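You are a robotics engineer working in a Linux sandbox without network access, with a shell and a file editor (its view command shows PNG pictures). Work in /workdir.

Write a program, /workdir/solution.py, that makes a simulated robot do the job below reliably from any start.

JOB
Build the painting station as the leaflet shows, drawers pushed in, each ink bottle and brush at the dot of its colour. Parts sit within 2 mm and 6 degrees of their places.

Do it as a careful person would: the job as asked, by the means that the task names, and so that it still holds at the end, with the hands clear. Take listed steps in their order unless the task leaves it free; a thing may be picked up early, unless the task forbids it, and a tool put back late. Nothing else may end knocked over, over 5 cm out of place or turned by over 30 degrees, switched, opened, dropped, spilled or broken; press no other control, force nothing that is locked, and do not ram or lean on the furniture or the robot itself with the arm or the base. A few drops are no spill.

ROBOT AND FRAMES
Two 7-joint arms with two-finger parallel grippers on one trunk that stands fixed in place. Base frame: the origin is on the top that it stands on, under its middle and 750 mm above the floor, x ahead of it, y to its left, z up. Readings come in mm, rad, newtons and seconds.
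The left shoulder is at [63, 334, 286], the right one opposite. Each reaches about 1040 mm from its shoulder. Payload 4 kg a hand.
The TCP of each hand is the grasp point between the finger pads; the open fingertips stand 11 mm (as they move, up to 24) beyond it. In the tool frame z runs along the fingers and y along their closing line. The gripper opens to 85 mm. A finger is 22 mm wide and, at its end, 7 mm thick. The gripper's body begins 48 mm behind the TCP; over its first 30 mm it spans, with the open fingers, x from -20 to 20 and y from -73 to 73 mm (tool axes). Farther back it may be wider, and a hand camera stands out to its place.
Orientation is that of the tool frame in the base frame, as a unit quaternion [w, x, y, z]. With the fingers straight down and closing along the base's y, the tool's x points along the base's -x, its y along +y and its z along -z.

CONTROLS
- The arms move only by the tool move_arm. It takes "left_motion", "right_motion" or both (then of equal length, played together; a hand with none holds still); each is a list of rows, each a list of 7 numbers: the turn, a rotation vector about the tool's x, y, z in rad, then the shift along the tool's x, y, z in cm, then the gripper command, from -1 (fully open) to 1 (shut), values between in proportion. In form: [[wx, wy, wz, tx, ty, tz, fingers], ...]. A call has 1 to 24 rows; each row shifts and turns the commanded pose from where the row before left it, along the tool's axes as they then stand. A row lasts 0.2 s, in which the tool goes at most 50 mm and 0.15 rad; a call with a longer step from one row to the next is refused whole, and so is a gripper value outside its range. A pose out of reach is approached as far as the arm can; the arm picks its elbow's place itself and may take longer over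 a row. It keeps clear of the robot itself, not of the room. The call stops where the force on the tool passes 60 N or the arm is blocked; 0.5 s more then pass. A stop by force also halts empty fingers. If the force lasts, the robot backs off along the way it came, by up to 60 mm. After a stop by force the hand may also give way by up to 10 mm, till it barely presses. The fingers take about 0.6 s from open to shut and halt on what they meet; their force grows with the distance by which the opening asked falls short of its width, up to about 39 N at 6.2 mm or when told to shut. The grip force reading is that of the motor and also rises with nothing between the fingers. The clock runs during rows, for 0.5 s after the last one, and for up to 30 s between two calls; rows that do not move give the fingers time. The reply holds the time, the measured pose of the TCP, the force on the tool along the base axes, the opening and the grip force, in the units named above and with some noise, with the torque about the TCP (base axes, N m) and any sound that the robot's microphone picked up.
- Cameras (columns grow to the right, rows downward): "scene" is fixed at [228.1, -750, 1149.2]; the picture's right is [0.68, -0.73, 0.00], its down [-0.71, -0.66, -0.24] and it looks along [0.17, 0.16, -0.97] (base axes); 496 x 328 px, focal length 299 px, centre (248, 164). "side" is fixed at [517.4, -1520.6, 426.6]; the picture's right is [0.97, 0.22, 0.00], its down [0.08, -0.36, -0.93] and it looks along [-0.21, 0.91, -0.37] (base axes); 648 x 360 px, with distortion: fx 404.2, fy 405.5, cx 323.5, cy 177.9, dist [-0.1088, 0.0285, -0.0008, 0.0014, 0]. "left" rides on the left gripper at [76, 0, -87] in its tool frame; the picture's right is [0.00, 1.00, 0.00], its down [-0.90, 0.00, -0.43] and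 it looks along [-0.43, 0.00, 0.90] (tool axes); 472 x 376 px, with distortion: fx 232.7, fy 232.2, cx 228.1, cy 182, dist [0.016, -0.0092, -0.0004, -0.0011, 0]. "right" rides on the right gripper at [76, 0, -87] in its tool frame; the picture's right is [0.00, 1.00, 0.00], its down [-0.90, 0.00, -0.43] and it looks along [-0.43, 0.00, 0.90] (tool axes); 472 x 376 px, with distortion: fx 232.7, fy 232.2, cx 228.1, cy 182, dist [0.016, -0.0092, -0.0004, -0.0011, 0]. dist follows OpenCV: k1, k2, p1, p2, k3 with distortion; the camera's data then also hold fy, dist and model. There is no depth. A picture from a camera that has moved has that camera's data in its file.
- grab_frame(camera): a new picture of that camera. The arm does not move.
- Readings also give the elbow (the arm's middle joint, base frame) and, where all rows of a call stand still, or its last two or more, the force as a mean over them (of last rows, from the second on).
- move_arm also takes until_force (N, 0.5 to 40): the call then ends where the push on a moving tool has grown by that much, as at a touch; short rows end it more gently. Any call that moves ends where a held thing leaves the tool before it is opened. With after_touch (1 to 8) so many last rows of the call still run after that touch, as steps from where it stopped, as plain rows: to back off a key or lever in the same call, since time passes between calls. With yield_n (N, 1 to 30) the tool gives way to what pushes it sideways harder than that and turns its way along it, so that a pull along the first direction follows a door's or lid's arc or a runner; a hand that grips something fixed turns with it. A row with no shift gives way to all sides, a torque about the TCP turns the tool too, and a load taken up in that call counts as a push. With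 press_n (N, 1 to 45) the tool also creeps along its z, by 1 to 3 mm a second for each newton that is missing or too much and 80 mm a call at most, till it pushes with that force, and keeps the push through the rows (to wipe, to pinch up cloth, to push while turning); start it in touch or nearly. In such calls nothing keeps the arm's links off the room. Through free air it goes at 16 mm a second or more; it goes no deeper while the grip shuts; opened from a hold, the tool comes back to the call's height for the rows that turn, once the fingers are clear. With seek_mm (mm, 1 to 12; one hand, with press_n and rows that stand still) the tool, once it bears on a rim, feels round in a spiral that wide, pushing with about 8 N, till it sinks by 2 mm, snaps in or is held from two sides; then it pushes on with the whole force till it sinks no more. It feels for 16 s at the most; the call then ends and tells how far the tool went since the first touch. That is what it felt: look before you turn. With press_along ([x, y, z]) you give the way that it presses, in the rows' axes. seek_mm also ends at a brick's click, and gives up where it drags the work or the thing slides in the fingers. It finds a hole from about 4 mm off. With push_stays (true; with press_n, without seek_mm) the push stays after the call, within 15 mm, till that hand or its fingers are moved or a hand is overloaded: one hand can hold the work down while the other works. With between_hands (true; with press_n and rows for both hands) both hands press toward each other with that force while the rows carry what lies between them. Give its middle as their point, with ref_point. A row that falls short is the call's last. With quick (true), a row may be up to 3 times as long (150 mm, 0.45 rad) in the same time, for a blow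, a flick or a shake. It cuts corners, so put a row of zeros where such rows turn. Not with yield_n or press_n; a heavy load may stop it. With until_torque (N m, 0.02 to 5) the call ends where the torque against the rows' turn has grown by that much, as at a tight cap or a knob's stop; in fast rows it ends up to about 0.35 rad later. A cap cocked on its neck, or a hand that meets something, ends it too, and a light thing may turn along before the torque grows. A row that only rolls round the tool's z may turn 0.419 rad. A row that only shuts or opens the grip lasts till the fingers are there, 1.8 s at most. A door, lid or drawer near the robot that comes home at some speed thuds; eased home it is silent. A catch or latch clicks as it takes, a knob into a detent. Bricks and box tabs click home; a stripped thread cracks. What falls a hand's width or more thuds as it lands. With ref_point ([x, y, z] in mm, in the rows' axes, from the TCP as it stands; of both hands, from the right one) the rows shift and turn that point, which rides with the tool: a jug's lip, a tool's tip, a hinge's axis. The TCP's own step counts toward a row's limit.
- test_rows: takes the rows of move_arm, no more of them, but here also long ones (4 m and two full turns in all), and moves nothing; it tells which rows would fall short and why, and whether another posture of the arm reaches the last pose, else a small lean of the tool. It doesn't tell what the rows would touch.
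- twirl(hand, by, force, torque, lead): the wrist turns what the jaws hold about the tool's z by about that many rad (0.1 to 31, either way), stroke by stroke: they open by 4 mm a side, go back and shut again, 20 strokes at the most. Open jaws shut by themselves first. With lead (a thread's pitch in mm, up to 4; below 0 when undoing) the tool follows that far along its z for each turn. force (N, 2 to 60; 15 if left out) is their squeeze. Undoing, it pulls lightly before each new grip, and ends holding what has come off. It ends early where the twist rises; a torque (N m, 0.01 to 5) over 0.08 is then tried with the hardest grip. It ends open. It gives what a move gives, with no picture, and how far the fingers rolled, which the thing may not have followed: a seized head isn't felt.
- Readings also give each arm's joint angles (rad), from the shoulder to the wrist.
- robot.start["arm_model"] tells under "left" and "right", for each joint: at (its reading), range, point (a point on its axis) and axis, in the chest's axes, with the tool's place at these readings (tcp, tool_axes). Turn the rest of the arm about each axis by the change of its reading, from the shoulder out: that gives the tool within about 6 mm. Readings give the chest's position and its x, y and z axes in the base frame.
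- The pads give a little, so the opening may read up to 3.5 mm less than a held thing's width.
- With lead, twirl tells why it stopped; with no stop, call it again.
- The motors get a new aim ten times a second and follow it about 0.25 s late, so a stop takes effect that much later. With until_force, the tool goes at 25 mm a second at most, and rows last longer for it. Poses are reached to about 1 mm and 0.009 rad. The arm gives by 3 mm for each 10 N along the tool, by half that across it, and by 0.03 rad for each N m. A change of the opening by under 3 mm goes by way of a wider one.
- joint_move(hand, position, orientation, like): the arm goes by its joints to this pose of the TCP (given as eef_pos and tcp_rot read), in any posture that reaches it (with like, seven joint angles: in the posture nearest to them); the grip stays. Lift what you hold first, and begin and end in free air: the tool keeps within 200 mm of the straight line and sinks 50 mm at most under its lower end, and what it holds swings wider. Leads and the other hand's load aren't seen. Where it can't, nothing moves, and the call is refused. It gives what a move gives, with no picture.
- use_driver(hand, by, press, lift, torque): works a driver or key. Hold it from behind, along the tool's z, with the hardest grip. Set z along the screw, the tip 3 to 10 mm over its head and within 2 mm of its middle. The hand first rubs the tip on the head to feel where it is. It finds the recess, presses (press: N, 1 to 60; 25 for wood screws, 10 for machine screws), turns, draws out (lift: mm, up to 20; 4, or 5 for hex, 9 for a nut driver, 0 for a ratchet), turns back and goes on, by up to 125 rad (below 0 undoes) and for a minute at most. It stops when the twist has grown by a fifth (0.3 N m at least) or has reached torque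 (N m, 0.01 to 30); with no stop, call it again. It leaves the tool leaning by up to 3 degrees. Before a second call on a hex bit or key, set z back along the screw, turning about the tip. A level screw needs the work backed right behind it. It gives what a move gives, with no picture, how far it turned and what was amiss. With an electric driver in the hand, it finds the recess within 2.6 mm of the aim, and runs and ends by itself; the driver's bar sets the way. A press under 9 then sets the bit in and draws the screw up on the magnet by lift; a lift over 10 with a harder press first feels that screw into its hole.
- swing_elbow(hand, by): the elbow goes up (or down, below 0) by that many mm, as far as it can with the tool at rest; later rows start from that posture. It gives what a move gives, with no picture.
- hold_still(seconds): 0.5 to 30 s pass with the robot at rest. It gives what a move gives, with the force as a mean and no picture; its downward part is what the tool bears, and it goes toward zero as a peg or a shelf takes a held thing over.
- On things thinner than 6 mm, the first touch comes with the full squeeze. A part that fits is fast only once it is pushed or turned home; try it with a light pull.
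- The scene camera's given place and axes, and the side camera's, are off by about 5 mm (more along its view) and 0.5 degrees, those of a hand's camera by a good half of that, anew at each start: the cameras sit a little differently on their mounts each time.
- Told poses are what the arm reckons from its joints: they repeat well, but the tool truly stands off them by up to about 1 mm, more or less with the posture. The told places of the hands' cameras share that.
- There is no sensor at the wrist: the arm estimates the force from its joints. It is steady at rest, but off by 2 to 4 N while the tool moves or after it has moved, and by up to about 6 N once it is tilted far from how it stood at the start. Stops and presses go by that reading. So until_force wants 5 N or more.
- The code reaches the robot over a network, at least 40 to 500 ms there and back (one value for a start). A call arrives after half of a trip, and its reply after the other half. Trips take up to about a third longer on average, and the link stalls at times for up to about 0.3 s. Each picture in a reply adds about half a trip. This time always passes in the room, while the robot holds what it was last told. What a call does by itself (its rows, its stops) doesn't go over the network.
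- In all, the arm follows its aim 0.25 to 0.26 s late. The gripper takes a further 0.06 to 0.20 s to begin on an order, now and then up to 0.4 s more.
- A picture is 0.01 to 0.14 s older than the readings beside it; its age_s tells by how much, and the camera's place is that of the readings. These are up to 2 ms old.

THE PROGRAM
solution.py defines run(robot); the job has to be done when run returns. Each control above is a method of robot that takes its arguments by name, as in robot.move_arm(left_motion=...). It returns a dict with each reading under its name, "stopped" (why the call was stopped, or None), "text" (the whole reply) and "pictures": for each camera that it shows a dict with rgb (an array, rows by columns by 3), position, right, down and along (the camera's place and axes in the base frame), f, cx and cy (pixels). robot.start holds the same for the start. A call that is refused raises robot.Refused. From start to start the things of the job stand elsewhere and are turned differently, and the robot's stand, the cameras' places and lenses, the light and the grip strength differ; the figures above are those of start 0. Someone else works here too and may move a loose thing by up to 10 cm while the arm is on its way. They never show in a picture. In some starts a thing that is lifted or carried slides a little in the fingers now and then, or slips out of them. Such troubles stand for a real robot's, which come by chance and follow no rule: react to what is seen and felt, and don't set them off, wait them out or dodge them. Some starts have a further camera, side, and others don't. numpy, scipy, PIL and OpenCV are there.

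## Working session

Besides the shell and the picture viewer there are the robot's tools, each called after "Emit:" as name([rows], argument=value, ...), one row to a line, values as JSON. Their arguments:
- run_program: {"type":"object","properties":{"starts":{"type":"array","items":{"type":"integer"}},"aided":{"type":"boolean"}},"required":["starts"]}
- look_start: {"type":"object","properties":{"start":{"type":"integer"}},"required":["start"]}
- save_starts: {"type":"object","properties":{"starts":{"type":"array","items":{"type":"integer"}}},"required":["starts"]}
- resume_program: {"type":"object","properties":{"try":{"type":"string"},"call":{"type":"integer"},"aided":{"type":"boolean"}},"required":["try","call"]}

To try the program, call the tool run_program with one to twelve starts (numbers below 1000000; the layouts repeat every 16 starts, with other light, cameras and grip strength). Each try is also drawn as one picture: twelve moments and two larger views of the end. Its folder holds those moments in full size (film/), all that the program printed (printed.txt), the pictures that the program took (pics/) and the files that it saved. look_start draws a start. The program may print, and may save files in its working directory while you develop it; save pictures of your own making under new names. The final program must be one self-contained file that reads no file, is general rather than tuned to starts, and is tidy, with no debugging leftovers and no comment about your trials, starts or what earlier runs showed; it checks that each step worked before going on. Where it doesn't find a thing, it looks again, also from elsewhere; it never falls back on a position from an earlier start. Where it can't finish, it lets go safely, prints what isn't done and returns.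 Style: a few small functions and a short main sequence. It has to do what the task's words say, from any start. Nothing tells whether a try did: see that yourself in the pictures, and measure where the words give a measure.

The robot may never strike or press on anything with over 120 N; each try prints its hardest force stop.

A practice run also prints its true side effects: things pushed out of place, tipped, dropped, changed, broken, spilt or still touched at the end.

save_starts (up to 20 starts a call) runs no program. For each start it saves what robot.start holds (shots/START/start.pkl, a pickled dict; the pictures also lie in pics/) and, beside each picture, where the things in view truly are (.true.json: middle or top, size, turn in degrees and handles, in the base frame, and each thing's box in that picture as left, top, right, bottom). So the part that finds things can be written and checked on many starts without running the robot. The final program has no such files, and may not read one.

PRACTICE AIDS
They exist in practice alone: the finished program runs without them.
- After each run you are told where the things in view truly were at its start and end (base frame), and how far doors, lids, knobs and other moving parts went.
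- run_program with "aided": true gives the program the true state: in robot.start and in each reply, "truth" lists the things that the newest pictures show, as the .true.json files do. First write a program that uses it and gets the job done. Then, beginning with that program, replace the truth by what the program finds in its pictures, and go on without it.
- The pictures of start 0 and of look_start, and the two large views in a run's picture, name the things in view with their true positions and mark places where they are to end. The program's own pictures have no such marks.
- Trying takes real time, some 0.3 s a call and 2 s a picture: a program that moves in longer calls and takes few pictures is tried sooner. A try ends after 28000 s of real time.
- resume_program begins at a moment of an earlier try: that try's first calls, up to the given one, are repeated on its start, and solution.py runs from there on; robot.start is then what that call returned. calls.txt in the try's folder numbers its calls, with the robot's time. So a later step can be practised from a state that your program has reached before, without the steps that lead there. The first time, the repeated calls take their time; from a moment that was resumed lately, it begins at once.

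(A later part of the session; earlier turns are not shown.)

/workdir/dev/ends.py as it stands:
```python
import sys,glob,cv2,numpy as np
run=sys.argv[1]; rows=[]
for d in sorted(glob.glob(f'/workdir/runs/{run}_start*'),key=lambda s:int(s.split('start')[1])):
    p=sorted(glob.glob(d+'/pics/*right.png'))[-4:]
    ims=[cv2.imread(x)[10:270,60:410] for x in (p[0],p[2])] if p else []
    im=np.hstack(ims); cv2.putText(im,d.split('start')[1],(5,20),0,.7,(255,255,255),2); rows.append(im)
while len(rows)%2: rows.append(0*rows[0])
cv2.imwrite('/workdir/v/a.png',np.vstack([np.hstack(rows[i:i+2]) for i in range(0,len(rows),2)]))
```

Emit:
run_program(starts=[130,138,139,140,141,142,143,144,145,146,147])

```text
start 130: the program ran to its end; ended at 714 s after 362 calls; force stops 0; side effects: none; picture: runs/030_start130/film.png
truly, at the start (base frame, mm): station base middle [325.0, -600.0, 21.0], turned 90.0 degrees; station upright middle [245.0, -880.0, 40.0], turned 90.0 degrees; station upright middle [245.0, -835.0, 40.0], turned 90.0 degrees; station upright middle [245.0, -790.0, 40.0], turned 90.0 degrees; bottle deck middle [475.0, -632.0, 15.0], turned -43.0 degrees; little drawer middle [412.0, -942.0, 24.0], turned 123.0 degrees; little drawer middle [376.0, -814.0, 24.0], turned -66.0 degrees; rail post middle [320.0, -410.0, 43.0], turned 90.0 degrees; rail post middle [320.0, -350.0, 43.0], turned 90.0 degrees; brush rail middle [275.0, -231.0, 13.0], turned 71.0 degrees; water pot middle [370.0, -377.0, 29.0], turned 69.0 degrees; yellow ink bottle middle [447.0, -814.0, 45.0], turned 108.0 degrees; orange ink bottle middle [476.0, -353.0, 45.0], turned -134.0 degrees; purple ink bottle middle [358.0, -1035.0, 36.0], turned -28.0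 degrees; teal ink bottle middle [546.0, -849.0, 36.0], turned 99.0 degrees; red mop brush middle [235.0, -321.0, 94.0], turned 90.0 degrees
truly, at the end (base frame, mm): station base middle [325.0, -600.0, 21.0], turned 90.0 degrees; station upright middle [309.0, -654.0, 40.0], turned 90.0 degrees; station upright middle [309.0, -712.0, 40.0], turned 90.0 degrees; station upright middle [309.0, -596.0, 40.0], turned 90.0 degrees; bottle deck middle [309.0, -655.0, 62.0], turned 90.0 degrees; little drawer middle [315.0, -683.0, 40.0], turned 90.0 degrees; little drawer middle [315.0, -626.0, 40.0], turned 90.0 degrees; rail post middle [295.0, -486.0, 47.0], turned 92.0 degrees; rail post middle [295.0, -570.0, 47.0], turned 147.0 degrees; brush rail middle [295.0, -529.0, 74.0], turned 90.0 degrees; water pot middle [347.0, -529.0, 39.0], turned -7.0 degrees; yellow ink bottle middle [304.0, -696.0, 96.0], turned -39.0 degrees; orange ink bottle middle [304.0, -671.0, 96.0], turned -160.0 degrees; purple ink bottle middle [304.0, -637.0, 96.0], turned -33.0 degrees; teal ink bottle middle [303.0, -613.0, 96.0], turned 116.0 degrees; red mop brush middle [295.0, -544.0, 99.0], turned 72.0 degrees
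orange bottle: the arm was stopped (stopped in row 10 (right hand): the held thing left the tool; the commanded pose is now the measured one)

start 138: the program ran to its end; ended at 831 s after 376 calls; force stops 0; side effects: none; picture: runs/030_start138/film.png
truly, at the start (base frame, mm): station base middle [314.0, -608.0, 21.0], turned -92.0 degrees; station upright middle [245.0, -918.0, 40.0], turned 90.0 degrees; station upright middle [246.0, -873.0, 40.0], turned 90.0 degrees; station upright middle [246.0, -828.0, 40.0], turned 90.0 degrees; bottle deck middle [466.0, -664.0, 15.0], turned 152.0 degrees; little drawer middle [409.0, -917.0, 24.0], turned -158.0 degrees; little drawer middle [324.0, -835.0, 24.0], turned -171.0 degrees; rail post middle [322.0, -449.0, 43.0], turned 90.0 degrees; rail post middle [322.0, -389.0, 43.0], turned 90.0 degrees; brush rail middle [297.0, -264.0, 12.0], turned 38.0 degrees; water pot middle [433.0, -433.0, 29.0], turned 91.0 degrees; yellow ink bottle middle [433.0, -812.0, 45.0], turned -175.0 degrees; orange ink bottle middle [435.0, -362.0, 45.0], turned 62.0 degrees; purple ink bottle middle [427.0, -1100.0, 36.0], turned 18.0 degrees; teal ink bottle middle [489.0, -857.0, 45.0], turned 55.0 degrees; red mop brush middle [237.0, -359.0, 94.0], turned 90.0 degrees
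truly, at the end (base frame, mm): station base middle [314.0, -608.0, 21.0], turned -92.0 degrees; station upright middle [334.0, -496.0, 40.0], turned -92.0 degrees; station upright middle [332.0, -554.0, 40.0], turned -92.0 degrees; station upright middle [330.0, -612.0, 40.0], turned -92.0 degrees; bottle deck middle [332.0, -555.0, 62.0], turned -92.0 degrees; little drawer middle [323.0, -583.0, 40.0], turned -92.0 degrees; little drawer middle [325.0, -525.0, 40.0], turned -92.0 degrees; rail post middle [340.0, -723.0, 47.0], turned -166.0 degrees; rail post middle [343.0, -639.0, 47.0], turned -42.0 degrees; brush rail middle [342.0, -681.0, 74.0], turned -92.0 degrees; water pot middle [290.0, -679.0, 39.0], turned 129.0 degrees; yellow ink bottle middle [339.0, -514.0, 96.0], turned -129.0 degrees; orange ink bottle middle [337.0, -538.0, 96.0], turned -99.0 degrees; purple ink bottle middle [336.0, -572.0, 96.0], turned 173.0 degrees; teal ink bottle middle [335.0, -596.0, 96.0], turned 43.0 degrees; red mop brush middle [342.0, -664.0, 99.0], turned -107.0 degrees

start 139: the program ran to its end; ended at 1014 s after 410 calls; force stops 0; side effects: none; picture: runs/030_start139/film.png
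truly, at the start (base frame, mm): station base middle [270.0, -597.0, 21.0], turned 89.0 degrees; station upright middle [187.0, -876.0, 40.0], turned 89.0 degrees; station upright middle [187.0, -831.0, 40.0], turned 89.0 degrees; station upright middle [188.0, -786.0, 40.0], turned 89.0 degrees; bottle deck middle [423.0, -694.0, 15.0], turned -105.0 degrees; little drawer middle [260.0, -978.0, 20.0], turned -111.0 degrees; little drawer middle [281.0, -870.0, 24.0], turned -6.0 degrees; rail post middle [268.0, -407.0, 43.0], turned 89.0 degrees; rail post middle [268.0, -347.0, 43.0], turned 89.0 degrees; brush rail middle [229.0, -240.0, 14.0], turned 20.0 degrees; water pot middle [371.0, -435.0, 29.0], turned -31.0 degrees; yellow ink bottle middle [340.0, -771.0, 45.0], turned -2.0 degrees; orange ink bottle middle [352.0, -307.0, 45.0], turned -62.0 degrees; purple ink bottle middle [386.0, -1011.0, 10.0], turned -3.0 degrees; teal ink bottle middle [419.0, -831.0, 45.0], turned 21.0 degrees; red mop brush middle [184.0, -317.0, 94.0], turned 89.0 degrees
truly, at the end (base frame, mm): station base middle [270.0, -597.0, 21.0], turned 89.0 degrees; station upright middle [253.0, -651.0, 40.0], turned 89.0 degrees; station upright middle [253.0, -709.0, 40.0], turned 89.0 degrees; station upright middle [254.0, -593.0, 40.0], turned 89.0 degrees; bottle deck middle [254.0, -651.0, 62.0], turned 89.0 degrees; little drawer middle [261.0, -622.0, 40.0], turned 89.0 degrees; little drawer middle [260.0, -680.0, 40.0], turned 89.0 degrees; rail post middle [242.0, -483.0, 47.0], turned 73.0 degrees; rail post middle [241.0, -567.0, 47.0], turned -168.0 degrees; brush rail middle [241.0, -525.0, 74.0], turned 89.0 degrees; water pot middle [293.0, -526.0, 39.0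], turned 62.0 degrees; yellow ink bottle middle [249.0, -692.0, 96.0], turned -114.0 degrees; orange ink bottle middle [249.0, -667.0, 96.0], turned -43.0 degrees; purple ink bottle middle [249.0, -634.0, 96.0], turned -46.0 degrees; teal ink bottle middle [249.0, -610.0, 96.0], turned 165.0 degrees; red mop brush middle [241.0, -542.0, 99.0], turned 100.0 degrees
drawer: it has shifted in the fingers

start 140: the program ran to its end; ended at 691 s after 351 calls; force stops 0; side effects: none; picture: runs/030_start140/film.png
truly, at the start (base frame, mm): station base middle [292.0, -522.0, 21.0], turned 123.0 degrees; station upright middle [249.0, -821.0, 40.0], turned 90.0 degrees; station upright middle [249.0, -776.0, 40.0], turned 90.0 degrees; station upright middle [249.0, -731.0, 40.0], turned 90.0 degrees; bottle deck middle [501.0, -574.0, 15.0], turned -91.0 degrees; little drawer middle [286.0, -889.0, 24.0], turned -89.0 degrees; little drawer middle [366.0, -736.0, 24.0], turned 90.0 degrees; rail post middle [323.0, -351.0, 43.0], turned 90.0 degrees; rail post middle [323.0, -291.0, 43.0], turned 90.0 degrees; brush rail middle [520.0, -321.0, 14.0], turned 120.0 degrees; water pot middle [484.0, -417.0, 29.0], turned 102.0 degrees; yellow ink bottle middle [510.0, -728.0, 45.0], turned -155.0 degrees; orange ink bottle middle [500.0, -221.0, 45.0], turned -19.0 degrees; purple ink bottle middle [379.0, -883.0, 45.0], turned -42.0 degrees; teal ink bottle middle [379.0, -797.0, 45.0], turned -134.0 degrees; red mop brush middle [238.0, -262.0, 94.0], turned 90.0 degrees
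truly, at the end (base frame, mm): station base middle [292.0, -522.0, 21.0], turned 123.0 degrees; station upright middle [307.0, -576.0, 40.0], turned 123.0 degrees; station upright middle [339.0, -625.0, 40.0], turned 123.0 degrees; station upright middle [276.0, -528.0, 40.0], turned 123.0 degrees; bottle deck middle [308.0, -577.0, 62.0], turned 123.0 degrees; little drawer middle [298.0, -549.0, 40.0], turned 123.0 degrees; little drawer middle [329.0, -597.0, 40.0], turned 123.0 degrees; rail post middle [205.0, -443.0, 47.0], turned 71.0 degrees; rail post middle [251.0, -514.0, 47.0], turned -8.0 degrees; brush rail middle [228.0, -478.0, 74.0], turned 123.0 degrees; water pot middle [272.0, -449.0, 39.0], turned 152.0 degrees; yellow ink bottle middle [326.0, -614.0, 96.0], turned -128.0 degrees; orange ink bottle middle [313.0, -594.0, 96.0], turned -111.0 degrees; purple ink bottle middle [294.0, -565.0, 96.0], turned 138.0 degrees; teal ink bottle middle [282.0, -546.0, 96.0], turned 107.0 degrees; red mop brush middle [236.0, -490.0, 99.0], turned 98.0 degrees

start 141: the program ran to its end; ended at 914 s after 382 calls; force stops 0; side effects: none; picture: runs/030_start141/film.png
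truly, at the start (base frame, mm): station base middle [323.0, -546.0, 21.0], turned 90.0 degrees; station upright middle [244.0, -827.0, 40.0], turned 90.0 degrees; station upright middle [244.0, -782.0, 40.0], turned 90.0 degrees; station upright middle [244.0, -737.0, 40.0], turned 90.0 degrees; bottle deck middle [500.0, -562.0, 15.0], turned -88.0 degrees; little drawer middle [335.0, -813.0, 24.0], turned 88.0 degrees; little drawer middle [375.0, -743.0, 24.0], turned -88.0 degrees; rail post middle [317.0, -356.0, 43.0], turned 90.0 degrees; rail post middle [316.0, -296.0, 43.0], turned 90.0 degrees; brush rail middle [436.0, -342.0, 14.0], turned -158.0 degrees; water pot middle [292.0, -236.0, 29.0], turned 166.0 degrees; yellow ink bottle middle [411.0, -662.0, 45.0], turned -162.0 degrees; orange ink bottle middle [543.0, -235.0, 36.0], turned 36.0 degrees; purple ink bottle middle [508.0, -857.0, 45.0], turned -109.0 degrees; teal ink bottle middle [478.0, -731.0, 45.0], turned -78.0 degrees; red mop brush middle [231.0, -268.0, 94.0], turned 90.0 degrees
truly, at the end (base frame, mm): station base middle [323.0, -546.0, 21.0], turned 90.0 degrees; station upright middle [307.0, -601.0, 40.0], turned -90.0 degrees; station upright middle [307.0, -659.0, 40.0], turned 90.0 degrees; station upright middle [307.0, -543.0, 40.0], turned -90.0 degrees; bottle deck middle [307.0, -601.0, 62.0], turned 90.0 degrees; little drawer middle [313.0, -572.0, 40.0], turned 90.0 degrees; little drawer middle [314.0, -630.0, 40.0], turned 90.0 degrees; rail post middle [292.0, -433.0, 47.0], turned 8.0 degrees; rail post middle [293.0, -517.0, 47.0], turned 129.0 degrees; brush rail middle [292.0, -475.0, 74.0], turned 90.0 degrees; water pot middle [345.0, -474.0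, 39.0], turned -169.0 degrees; yellow ink bottle middle [302.0, -642.0, 96.0], turned 103.0 degrees; orange ink bottle middle [302.0, -617.0, 96.0], turned -132.0 degrees; purple ink bottle middle [302.0, -584.0, 96.0], turned -105.0 degrees; teal ink bottle middle [302.0, -560.0, 96.0], turned -83.0 degrees; red mop brush middle [292.0, -492.0, 99.0], turned -118.0 degrees

start 142: the program ran to its end; ended at 973 s after 410 calls; force stops 0; side effects: none; picture: runs/030_start142/film.png
truly, at the start (base frame, mm): station base middle [303.0, -583.0, 21.0], turned 43.0 degrees; station upright middle [239.0, -862.0, 40.0], turned 89.0 degrees; station upright middle [240.0, -817.0, 40.0], turned 89.0 degrees; station upright middle [241.0, -773.0, 40.0], turned 89.0 degrees; bottle deck middle [485.0, -633.0, 15.0], turned -105.0 degrees; little drawer middle [336.0, -905.0, 24.0], turned 68.0 degrees; little drawer middle [350.0, -813.0, 24.0], turned -147.0 degrees; rail post middle [325.0, -394.0, 43.0], turned 89.0 degrees; rail post middle [326.0, -334.0, 43.0], turned 89.0 degrees; brush rail middle [294.0, -236.0, 14.0], turned 148.0 degrees; water pot middle [434.0, -334.0, 29.0], turned 88.0 degrees; yellow ink bottle middle [449.0, -747.0, 45.0], turned 119.0 degrees; orange ink bottle middle [496.0, -277.0, 45.0], turned 147.0 degrees; purple ink bottle middle [482.0, -987.0, 10.0], turned -2.0 degrees; teal ink bottle middle [449.0, -837.0, 45.0], turned 139.0 degrees; red mop brush middle [242.0, -303.0, 94.0], turned 89.0 degrees
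truly, at the end (base frame, mm): station base middle [303.0, -583.0, 21.0], turned 43.0 degrees; station upright middle [211.0, -648.0, 40.0], turned -137.0 degrees; station upright middle [253.0, -608.0, 40.0], turned 43.0 degrees; station upright middle [295.0, -568.0, 40.0], turned 43.0 degrees; bottle deck middle [253.0, -607.0, 62.0], turned 43.0 degrees; little drawer middle [279.0, -593.0, 40.0], turned 43.0 degrees; little drawer middle [236.0, -633.0, 40.0], turned 43.0 degrees; rail post middle [366.0, -483.0, 47.0], turned -63.0 degrees; rail post middle [305.0, -540.0, 47.0], turned 171.0 degrees; brush rail middle [336.0, -512.0, 74.0], turned 43.0 degrees; water pot middle [371.0, -550.0, 39.0], turned 91.0 degrees; yellow ink bottle middle [220.0, -632.0, 96.0], turned -112.0 degrees; orange ink bottle middle [238.0, -615.0, 96.0], turned 69.0 degrees; purple ink bottle middle [262.0, -593.0, 96.0], turned -152.0 degrees; teal ink bottle middle [280.0, -575.0, 96.0], turned -153.0 degrees; red mop brush middle [323.0, -523.0, 99.0], turned -22.0 degrees

start 143: the program ran to its end; ended at 715 s after 361 calls; force stops 0; side effects: none; picture: runs/030_start143/film.png
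truly, at the start (base frame, mm): station base middle [325.0, -550.0, 21.0], turned 90.0 degrees; station upright middle [245.0, -830.0, 40.0], turned 90.0 degrees; station upright middle [245.0, -785.0, 40.0], turned 90.0 degrees; station upright middle [245.0, -740.0, 40.0], turned 90.0 degrees; bottle deck middle [505.0, -540.0, 15.0], turned 88.0 degrees; little drawer middle [386.0, -891.0, 24.0], turned -82.0 degrees; little drawer middle [417.0, -686.0, 24.0], turned -3.0 degrees; rail post middle [320.0, -360.0, 43.0], turned 90.0 degrees; rail post middle [320.0, -300.0, 43.0], turned 90.0 degrees; brush rail middle [445.0, -385.0, 14.0], turned 174.0 degrees; water pot middle [219.0, -500.0, 29.0], turned 123.0 degrees; yellow ink bottle middle [488.0, -657.0, 45.0], turned -20.0 degrees; orange ink bottle middle [534.0, -271.0, 45.0], turned 153.0 degrees; purple ink bottle middle [515.0, -879.0, 45.0], turned -111.0 degrees; teal ink bottle middle [452.0, -818.0, 45.0], turned 125.0 degrees; red mop brush middle [235.0, -271.0, 94.0], turned 90.0 degrees
truly, at the end (base frame, mm): station base middle [325.0, -550.0, 21.0], turned 90.0 degrees; station upright middle [309.0, -662.0, 40.0], turned 90.0 degrees; station upright middle [309.0, -604.0, 40.0], turned -90.0 degrees; station upright middle [309.0, -546.0, 40.0], turned -90.0 degrees; bottle deck middle [309.0, -604.0, 62.0], turned 90.0 degrees; little drawer middle [316.0, -633.0, 40.0], turned 90.0 degrees; little drawer middle [316.0, -575.0, 40.0], turned 89.0 degrees; rail post middle [295.0, -436.0, 47.0], turned -1.0 degrees; rail post middle [295.0, -520.0, 47.0], turned 141.0 degrees; brush rail middle [296.0, -479.0, 74.0], turned 90.0 degrees; water pot middle [347.0, -478.0,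 39.0], turned 164.0 degrees; yellow ink bottle middle [305.0, -646.0, 96.0], turned 65.0 degrees; orange ink bottle middle [304.0, -621.0, 96.0], turned 154.0 degrees; purple ink bottle middle [304.0, -587.0, 96.0], turned -96.0 degrees; teal ink bottle middle [304.0, -564.0, 96.0], turned 163.0 degrees; red mop brush middle [295.0, -495.0, 99.0], turned -129.0 degrees

start 144: the program ran to its end; ended at 2124 s after 706 calls; force stops 0; side effects: none; picture: runs/030_start144/film.png
truly, at the start (base frame, mm): station base middle [246.0, -572.0, 21.0], turned 106.0 degrees; station upright middle [195.0, -880.0, 40.0], turned 90.0 degrees; station upright middle [195.0, -835.0, 40.0], turned 90.0 degrees; station upright middle [195.0, -790.0, 40.0], turned 90.0 degrees; bottle deck middle [426.0, -574.0, 15.0], turned -16.0 degrees; little drawer middle [237.0, -1042.0, 15.0], turned -69.0 degrees; little drawer middle [290.0, -789.0, 24.0], turned 88.0 degrees; rail post middle [270.0, -410.0, 43.0], turned 90.0 degrees; rail post middle [270.0, -350.0, 43.0], turned 90.0 degrees; brush rail middle [391.0, -416.0, 14.0], turned 69.0 degrees; water pot middle [340.0, -277.0, 29.0], turned 159.0 degrees; yellow ink bottle middle [462.0, -779.0, 45.0], turned 147.0 degrees; orange ink bottle middle [400.0, -319.0, 45.0], turned -35.0 degrees; purple ink bottle middle [465.0, -998.0, 10.0], turned 175.0 degrees; teal ink bottle middle [495.0, -821.0, 36.0], turned 137.0 degrees; red mop brush middle [185.0, -321.0, 94.0], turned 90.0 degrees
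truly, at the end (base frame, mm): station base middle [246.0, -572.0, 21.0], turned 106.0 degrees; station upright middle [261.0, -684.0, 40.0], turned 106.0 degrees; station upright middle [245.0, -628.0, 40.0], turned 106.0 degrees; station upright middle [229.0, -573.0, 40.0], turned 106.0 degrees; bottle deck middle [245.0, -629.0, 62.0], turned 106.0 degrees; little drawer middle [243.0, -599.0, 40.0], turned 106.0 degrees; little drawer middle [259.0, -655.0, 40.0], turned 106.0 degrees; rail post middle [187.0, -471.0, 47.0], turned 50.0 degrees; rail post middle [209.0, -552.0, 47.0], turned 9.0 degrees; brush rail middle [198.0, -511.0, 74.0], turned 106.0 degrees; water pot middle [248.0, -497.0, 40.0], turned 165.0 degrees; yellow ink bottle middle [251.0, -670.0, 96.0], turned -20.0 degrees; orange ink bottle middle [244.0, -647.0, 96.0], turned 23.0 degrees; purple ink bottle middle [235.0, -615.0, 96.0], turned 103.0 degrees; teal ink bottle middle [229.0, -591.0, 96.0], turned -110.0 degrees; red mop brush middle [203.0, -526.0, 99.0], turned 110.0 degrees
blue brush: the blue brush was not found
blue brush: no grip reaches it
blue brush: the blue brush was not found
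blue brush: the blue brush was not found
blue brush: the blue brush was not found

start 145: the program ran to its end; ended at 699 s after 364 calls; force stops 0; side effects: none; picture: runs/030_start145/film.png
truly, at the start (base frame, mm): station base middle [275.0, -600.0, 21.0], turned 90.0 degrees; station upright middle [195.0, -880.0, 40.0], turned 90.0 degrees; station upright middle [195.0, -835.0, 40.0], turned 90.0 degrees; station upright middle [195.0, -790.0, 40.0], turned 90.0 degrees; bottle deck middle [409.0, -627.0, 15.0], turned -121.0 degrees; little drawer middle [301.0, -990.0, 15.0], turned 85.0 degrees; little drawer middle [305.0, -789.0, 24.0], turned -74.0 degrees; rail post middle [270.0, -410.0, 43.0], turned 90.0 degrees; rail post middle [270.0, -350.0, 43.0], turned 90.0 degrees; brush rail middle [381.0, -415.0, 14.0], turned 18.0 degrees; water pot middle [207.0, -256.0, 29.0], turned -12.0 degrees; yellow ink bottle middle [423.0, -808.0, 45.0], turned 175.0 degrees; orange ink bottle middle [399.0, -305.0, 45.0], turned -9.0 degrees; purple ink bottle middle [379.0, -912.0, 45.0], turned -50.0 degrees; teal ink bottle middle [451.0, -875.0, 45.0], turned -131.0 degrees; red mop brush middle [185.0, -321.0, 94.0], turned 90.0 degrees
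truly, at the end (base frame, mm): station base middle [275.0, -600.0, 21.0], turned 90.0 degrees; station upright middle [259.0, -596.0, 40.0], turned 90.0 degrees; station upright middle [259.0, -712.0, 40.0], turned 90.0 degrees; station upright middle [259.0, -654.0, 40.0], turned 90.0 degrees; bottle deck middle [259.0, -655.0, 62.0], turned 90.0 degrees; little drawer middle [266.0, -683.0, 40.0], turned 91.0 degrees; little drawer middle [266.0, -625.0, 40.0], turned 90.0 degrees; rail post middle [245.0, -570.0, 47.0], turned -170.0 degrees; rail post middle [245.0, -486.0, 47.0], turned 86.0 degrees; brush rail middle [246.0, -528.0, 74.0], turned 90.0 degrees; water pot middle [297.0, -528.0, 39.0], turned -18.0 degrees; yellow ink bottle middle [253.0, -696.0, 96.0], turned -27.0 degrees; orange ink bottle middle [253.0, -672.0, 96.0], turned 166.0 degrees; purple ink bottle middle [254.0, -638.0, 96.0], turned -34.0 degrees; teal ink bottle middle [254.0, -614.0, 96.0], turned -117.0 degrees; red mop brush middle [245.0, -544.0, 99.0], turned 119.0 degrees
drawer: it is not in the fingers

start 146: the program ran to its end; ended at 687 s after 352 calls; force stops 0; side effects: none; picture: runs/030_start146/film.png
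truly, at the start (base frame, mm): station base middle [325.0, -600.0, 21.0], turned 90.0 degrees; station upright middle [245.0, -880.0, 40.0], turned 90.0 degrees; station upright middle [245.0, -835.0, 40.0], turned 90.0 degrees; station upright middle [245.0, -790.0, 40.0], turned 90.0 degrees; bottle deck middle [475.0, -632.0, 15.0], turned -43.0 degrees; little drawer middle [412.0, -942.0, 24.0], turned 123.0 degrees; little drawer middle [376.0, -814.0, 24.0], turned -66.0 degrees; rail post middle [320.0, -410.0, 43.0], turned 90.0 degrees; rail post middle [320.0, -350.0, 43.0], turned 90.0 degrees; brush rail middle [275.0, -231.0, 13.0], turned 71.0 degrees; water pot middle [370.0, -377.0, 29.0], turned 69.0 degrees; yellow ink bottle middle [447.0, -814.0, 45.0], turned 108.0 degrees; orange ink bottle middle [476.0, -353.0, 45.0], turned -134.0 degrees; purple ink bottle middle [358.0, -1035.0, 36.0], turned -28.0 degrees; teal ink bottle middle [546.0, -849.0, 36.0], turned 99.0 degrees; red mop brush middle [235.0, -321.0, 94.0], turned 90.0 degrees
truly, at the end (base frame, mm): station base middle [325.0, -600.0, 21.0], turned 90.0 degrees; station upright middle [309.0, -596.0, 40.0], turned 90.0 degrees; station upright middle [309.0, -654.0, 40.0], turned 90.0 degrees; station upright middle [309.0, -712.0, 40.0], turned 90.0 degrees; bottle deck middle [309.0, -655.0, 62.0], turned 90.0 degrees; little drawer middle [316.0, -626.0, 40.0], turned 90.0 degrees; little drawer middle [316.0, -684.0, 40.0], turned 90.0 degrees; rail post middle [295.0, -486.0, 47.0], turned -13.0 degrees; rail post middle [295.0, -570.0, 47.0], turned 148.0 degrees; brush rail middle [295.0, -529.0, 74.0], turned 90.0 degrees; water pot middle [347.0, -529.0, 39.0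], turned 162.0 degrees; yellow ink bottle middle [304.0, -696.0, 96.0], turned -46.0 degrees; orange ink bottle middle [305.0, -672.0, 96.0], turned -112.0 degrees; purple ink bottle middle [304.0, -637.0, 96.0], turned -30.0 degrees; teal ink bottle middle [304.0, -614.0, 96.0], turned 116.0 degrees; red mop brush middle [296.0, -546.0, 99.0], turned -34.0 degrees

start 147: the program ran to its end; ended at 655 s after 333 calls; force stops 0; side effects: none; picture: runs/030_start147/film.png
truly, at the start (base frame, mm): station base middle [326.0, -587.0, 21.0], turned 91.0 degrees; station upright middle [249.0, -868.0, 40.0], turned 91.0 degrees; station upright middle [249.0, -823.0, 40.0], turned 91.0 degrees; station upright middle [248.0, -778.0, 40.0], turned 91.0 degrees; bottle deck middle [481.0, -595.0, 15.0], turned 91.0 degrees; little drawer middle [365.0, -927.0, 24.0], turned 161.0 degrees; little drawer middle [333.0, -765.0, 24.0], turned -4.0 degrees; rail post middle [319.0, -397.0, 43.0], turned 91.0 degrees; rail post middle [318.0, -337.0, 43.0], turned 91.0 degrees; brush rail middle [448.0, -461.0, 14.0], turned 124.0 degrees; water pot middle [499.0, -231.0, 29.0], turned 48.0 degrees; yellow ink bottle middle [465.0, -710.0, 45.0], turned 89.0 degrees; orange ink bottle middle [426.0, -241.0, 45.0], turned -59.0 degrees; purple ink bottle middle [490.0, -918.0, 45.0], turned -84.0 degrees; teal ink bottle middle [439.0, -782.0, 45.0], turned -72.0 degrees; red mop brush middle [233.0, -309.0, 94.0], turned 91.0 degrees
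truly, at the end (base frame, mm): station base middle [326.0, -587.0, 21.0], turned 91.0 degrees; station upright middle [310.0, -583.0, 40.0], turned 91.0 degrees; station upright middle [311.0, -700.0, 40.0], turned 91.0 degrees; station upright middle [311.0, -641.0, 40.0], turned 91.0 degrees; bottle deck middle [311.0, -642.0, 62.0], turned 90.0 degrees; little drawer middle [317.0, -612.0, 40.0], turned 91.0 degrees; little drawer middle [318.0, -671.0, 40.0], turned 90.0 degrees; rail post middle [295.0, -474.0, 47.0], turned 38.0 degrees; rail post middle [296.0, -558.0, 47.0], turned 140.0 degrees; brush rail middle [296.0, -516.0, 74.0], turned 91.0 degrees; water pot middle [347.0, -515.0, 39.0], turned -86.0 degrees; yellow ink bottle middle [306.0, -683.0, 96.0], turned 156.0 degrees; orange ink bottle middle [306.0, -659.0, 96.0], turned 32.0 degrees; purple ink bottle middle [305.0, -625.0, 96.0], turned -79.0 degrees; teal ink bottle middle [306.0, -601.0, 96.0], turned -60.0 degrees; red mop brush middle [295.0, -532.0, 99.0], turned -84.0 degrees
```

```bash
cd /workdir; cmp solution.py dev/final_030.py; python dev/ends.py 030
```

```text
(no output)
```

View /workdir/v/a.png

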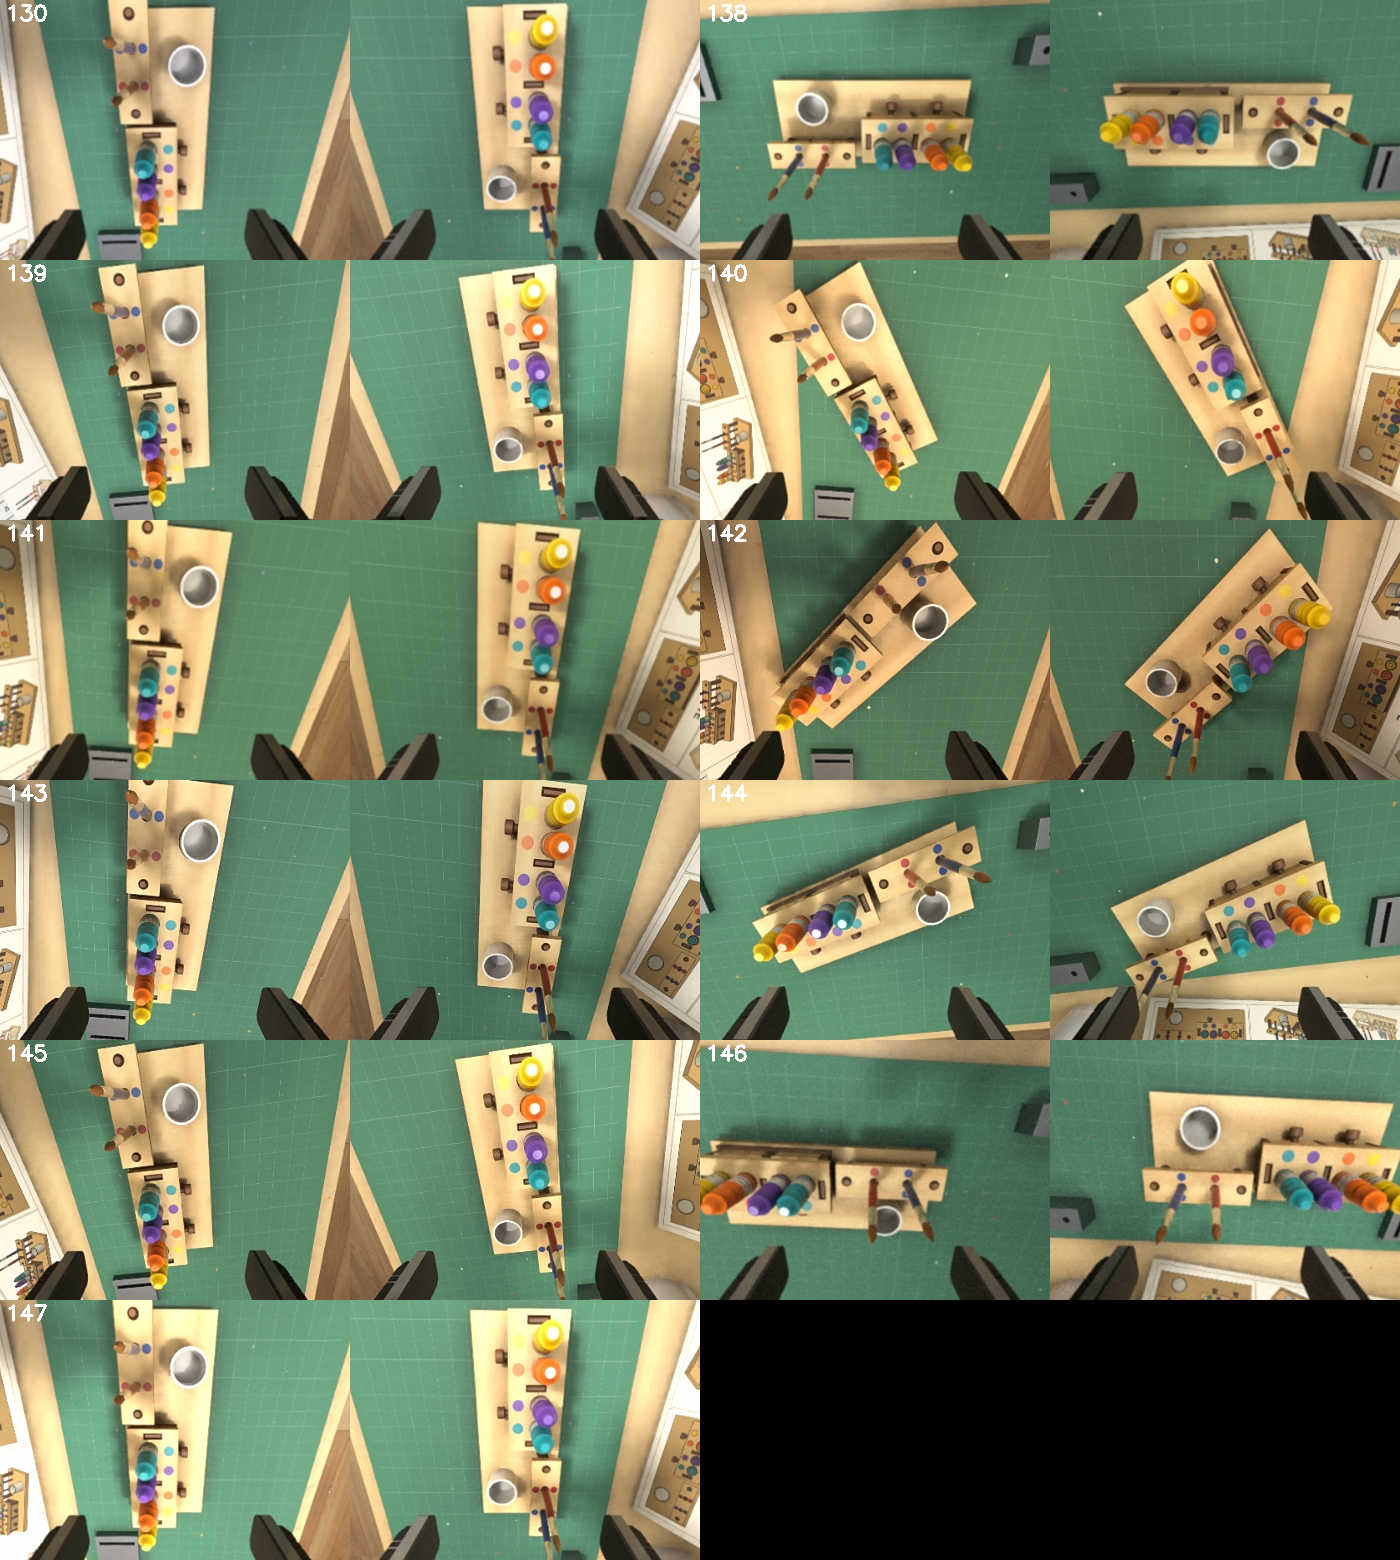

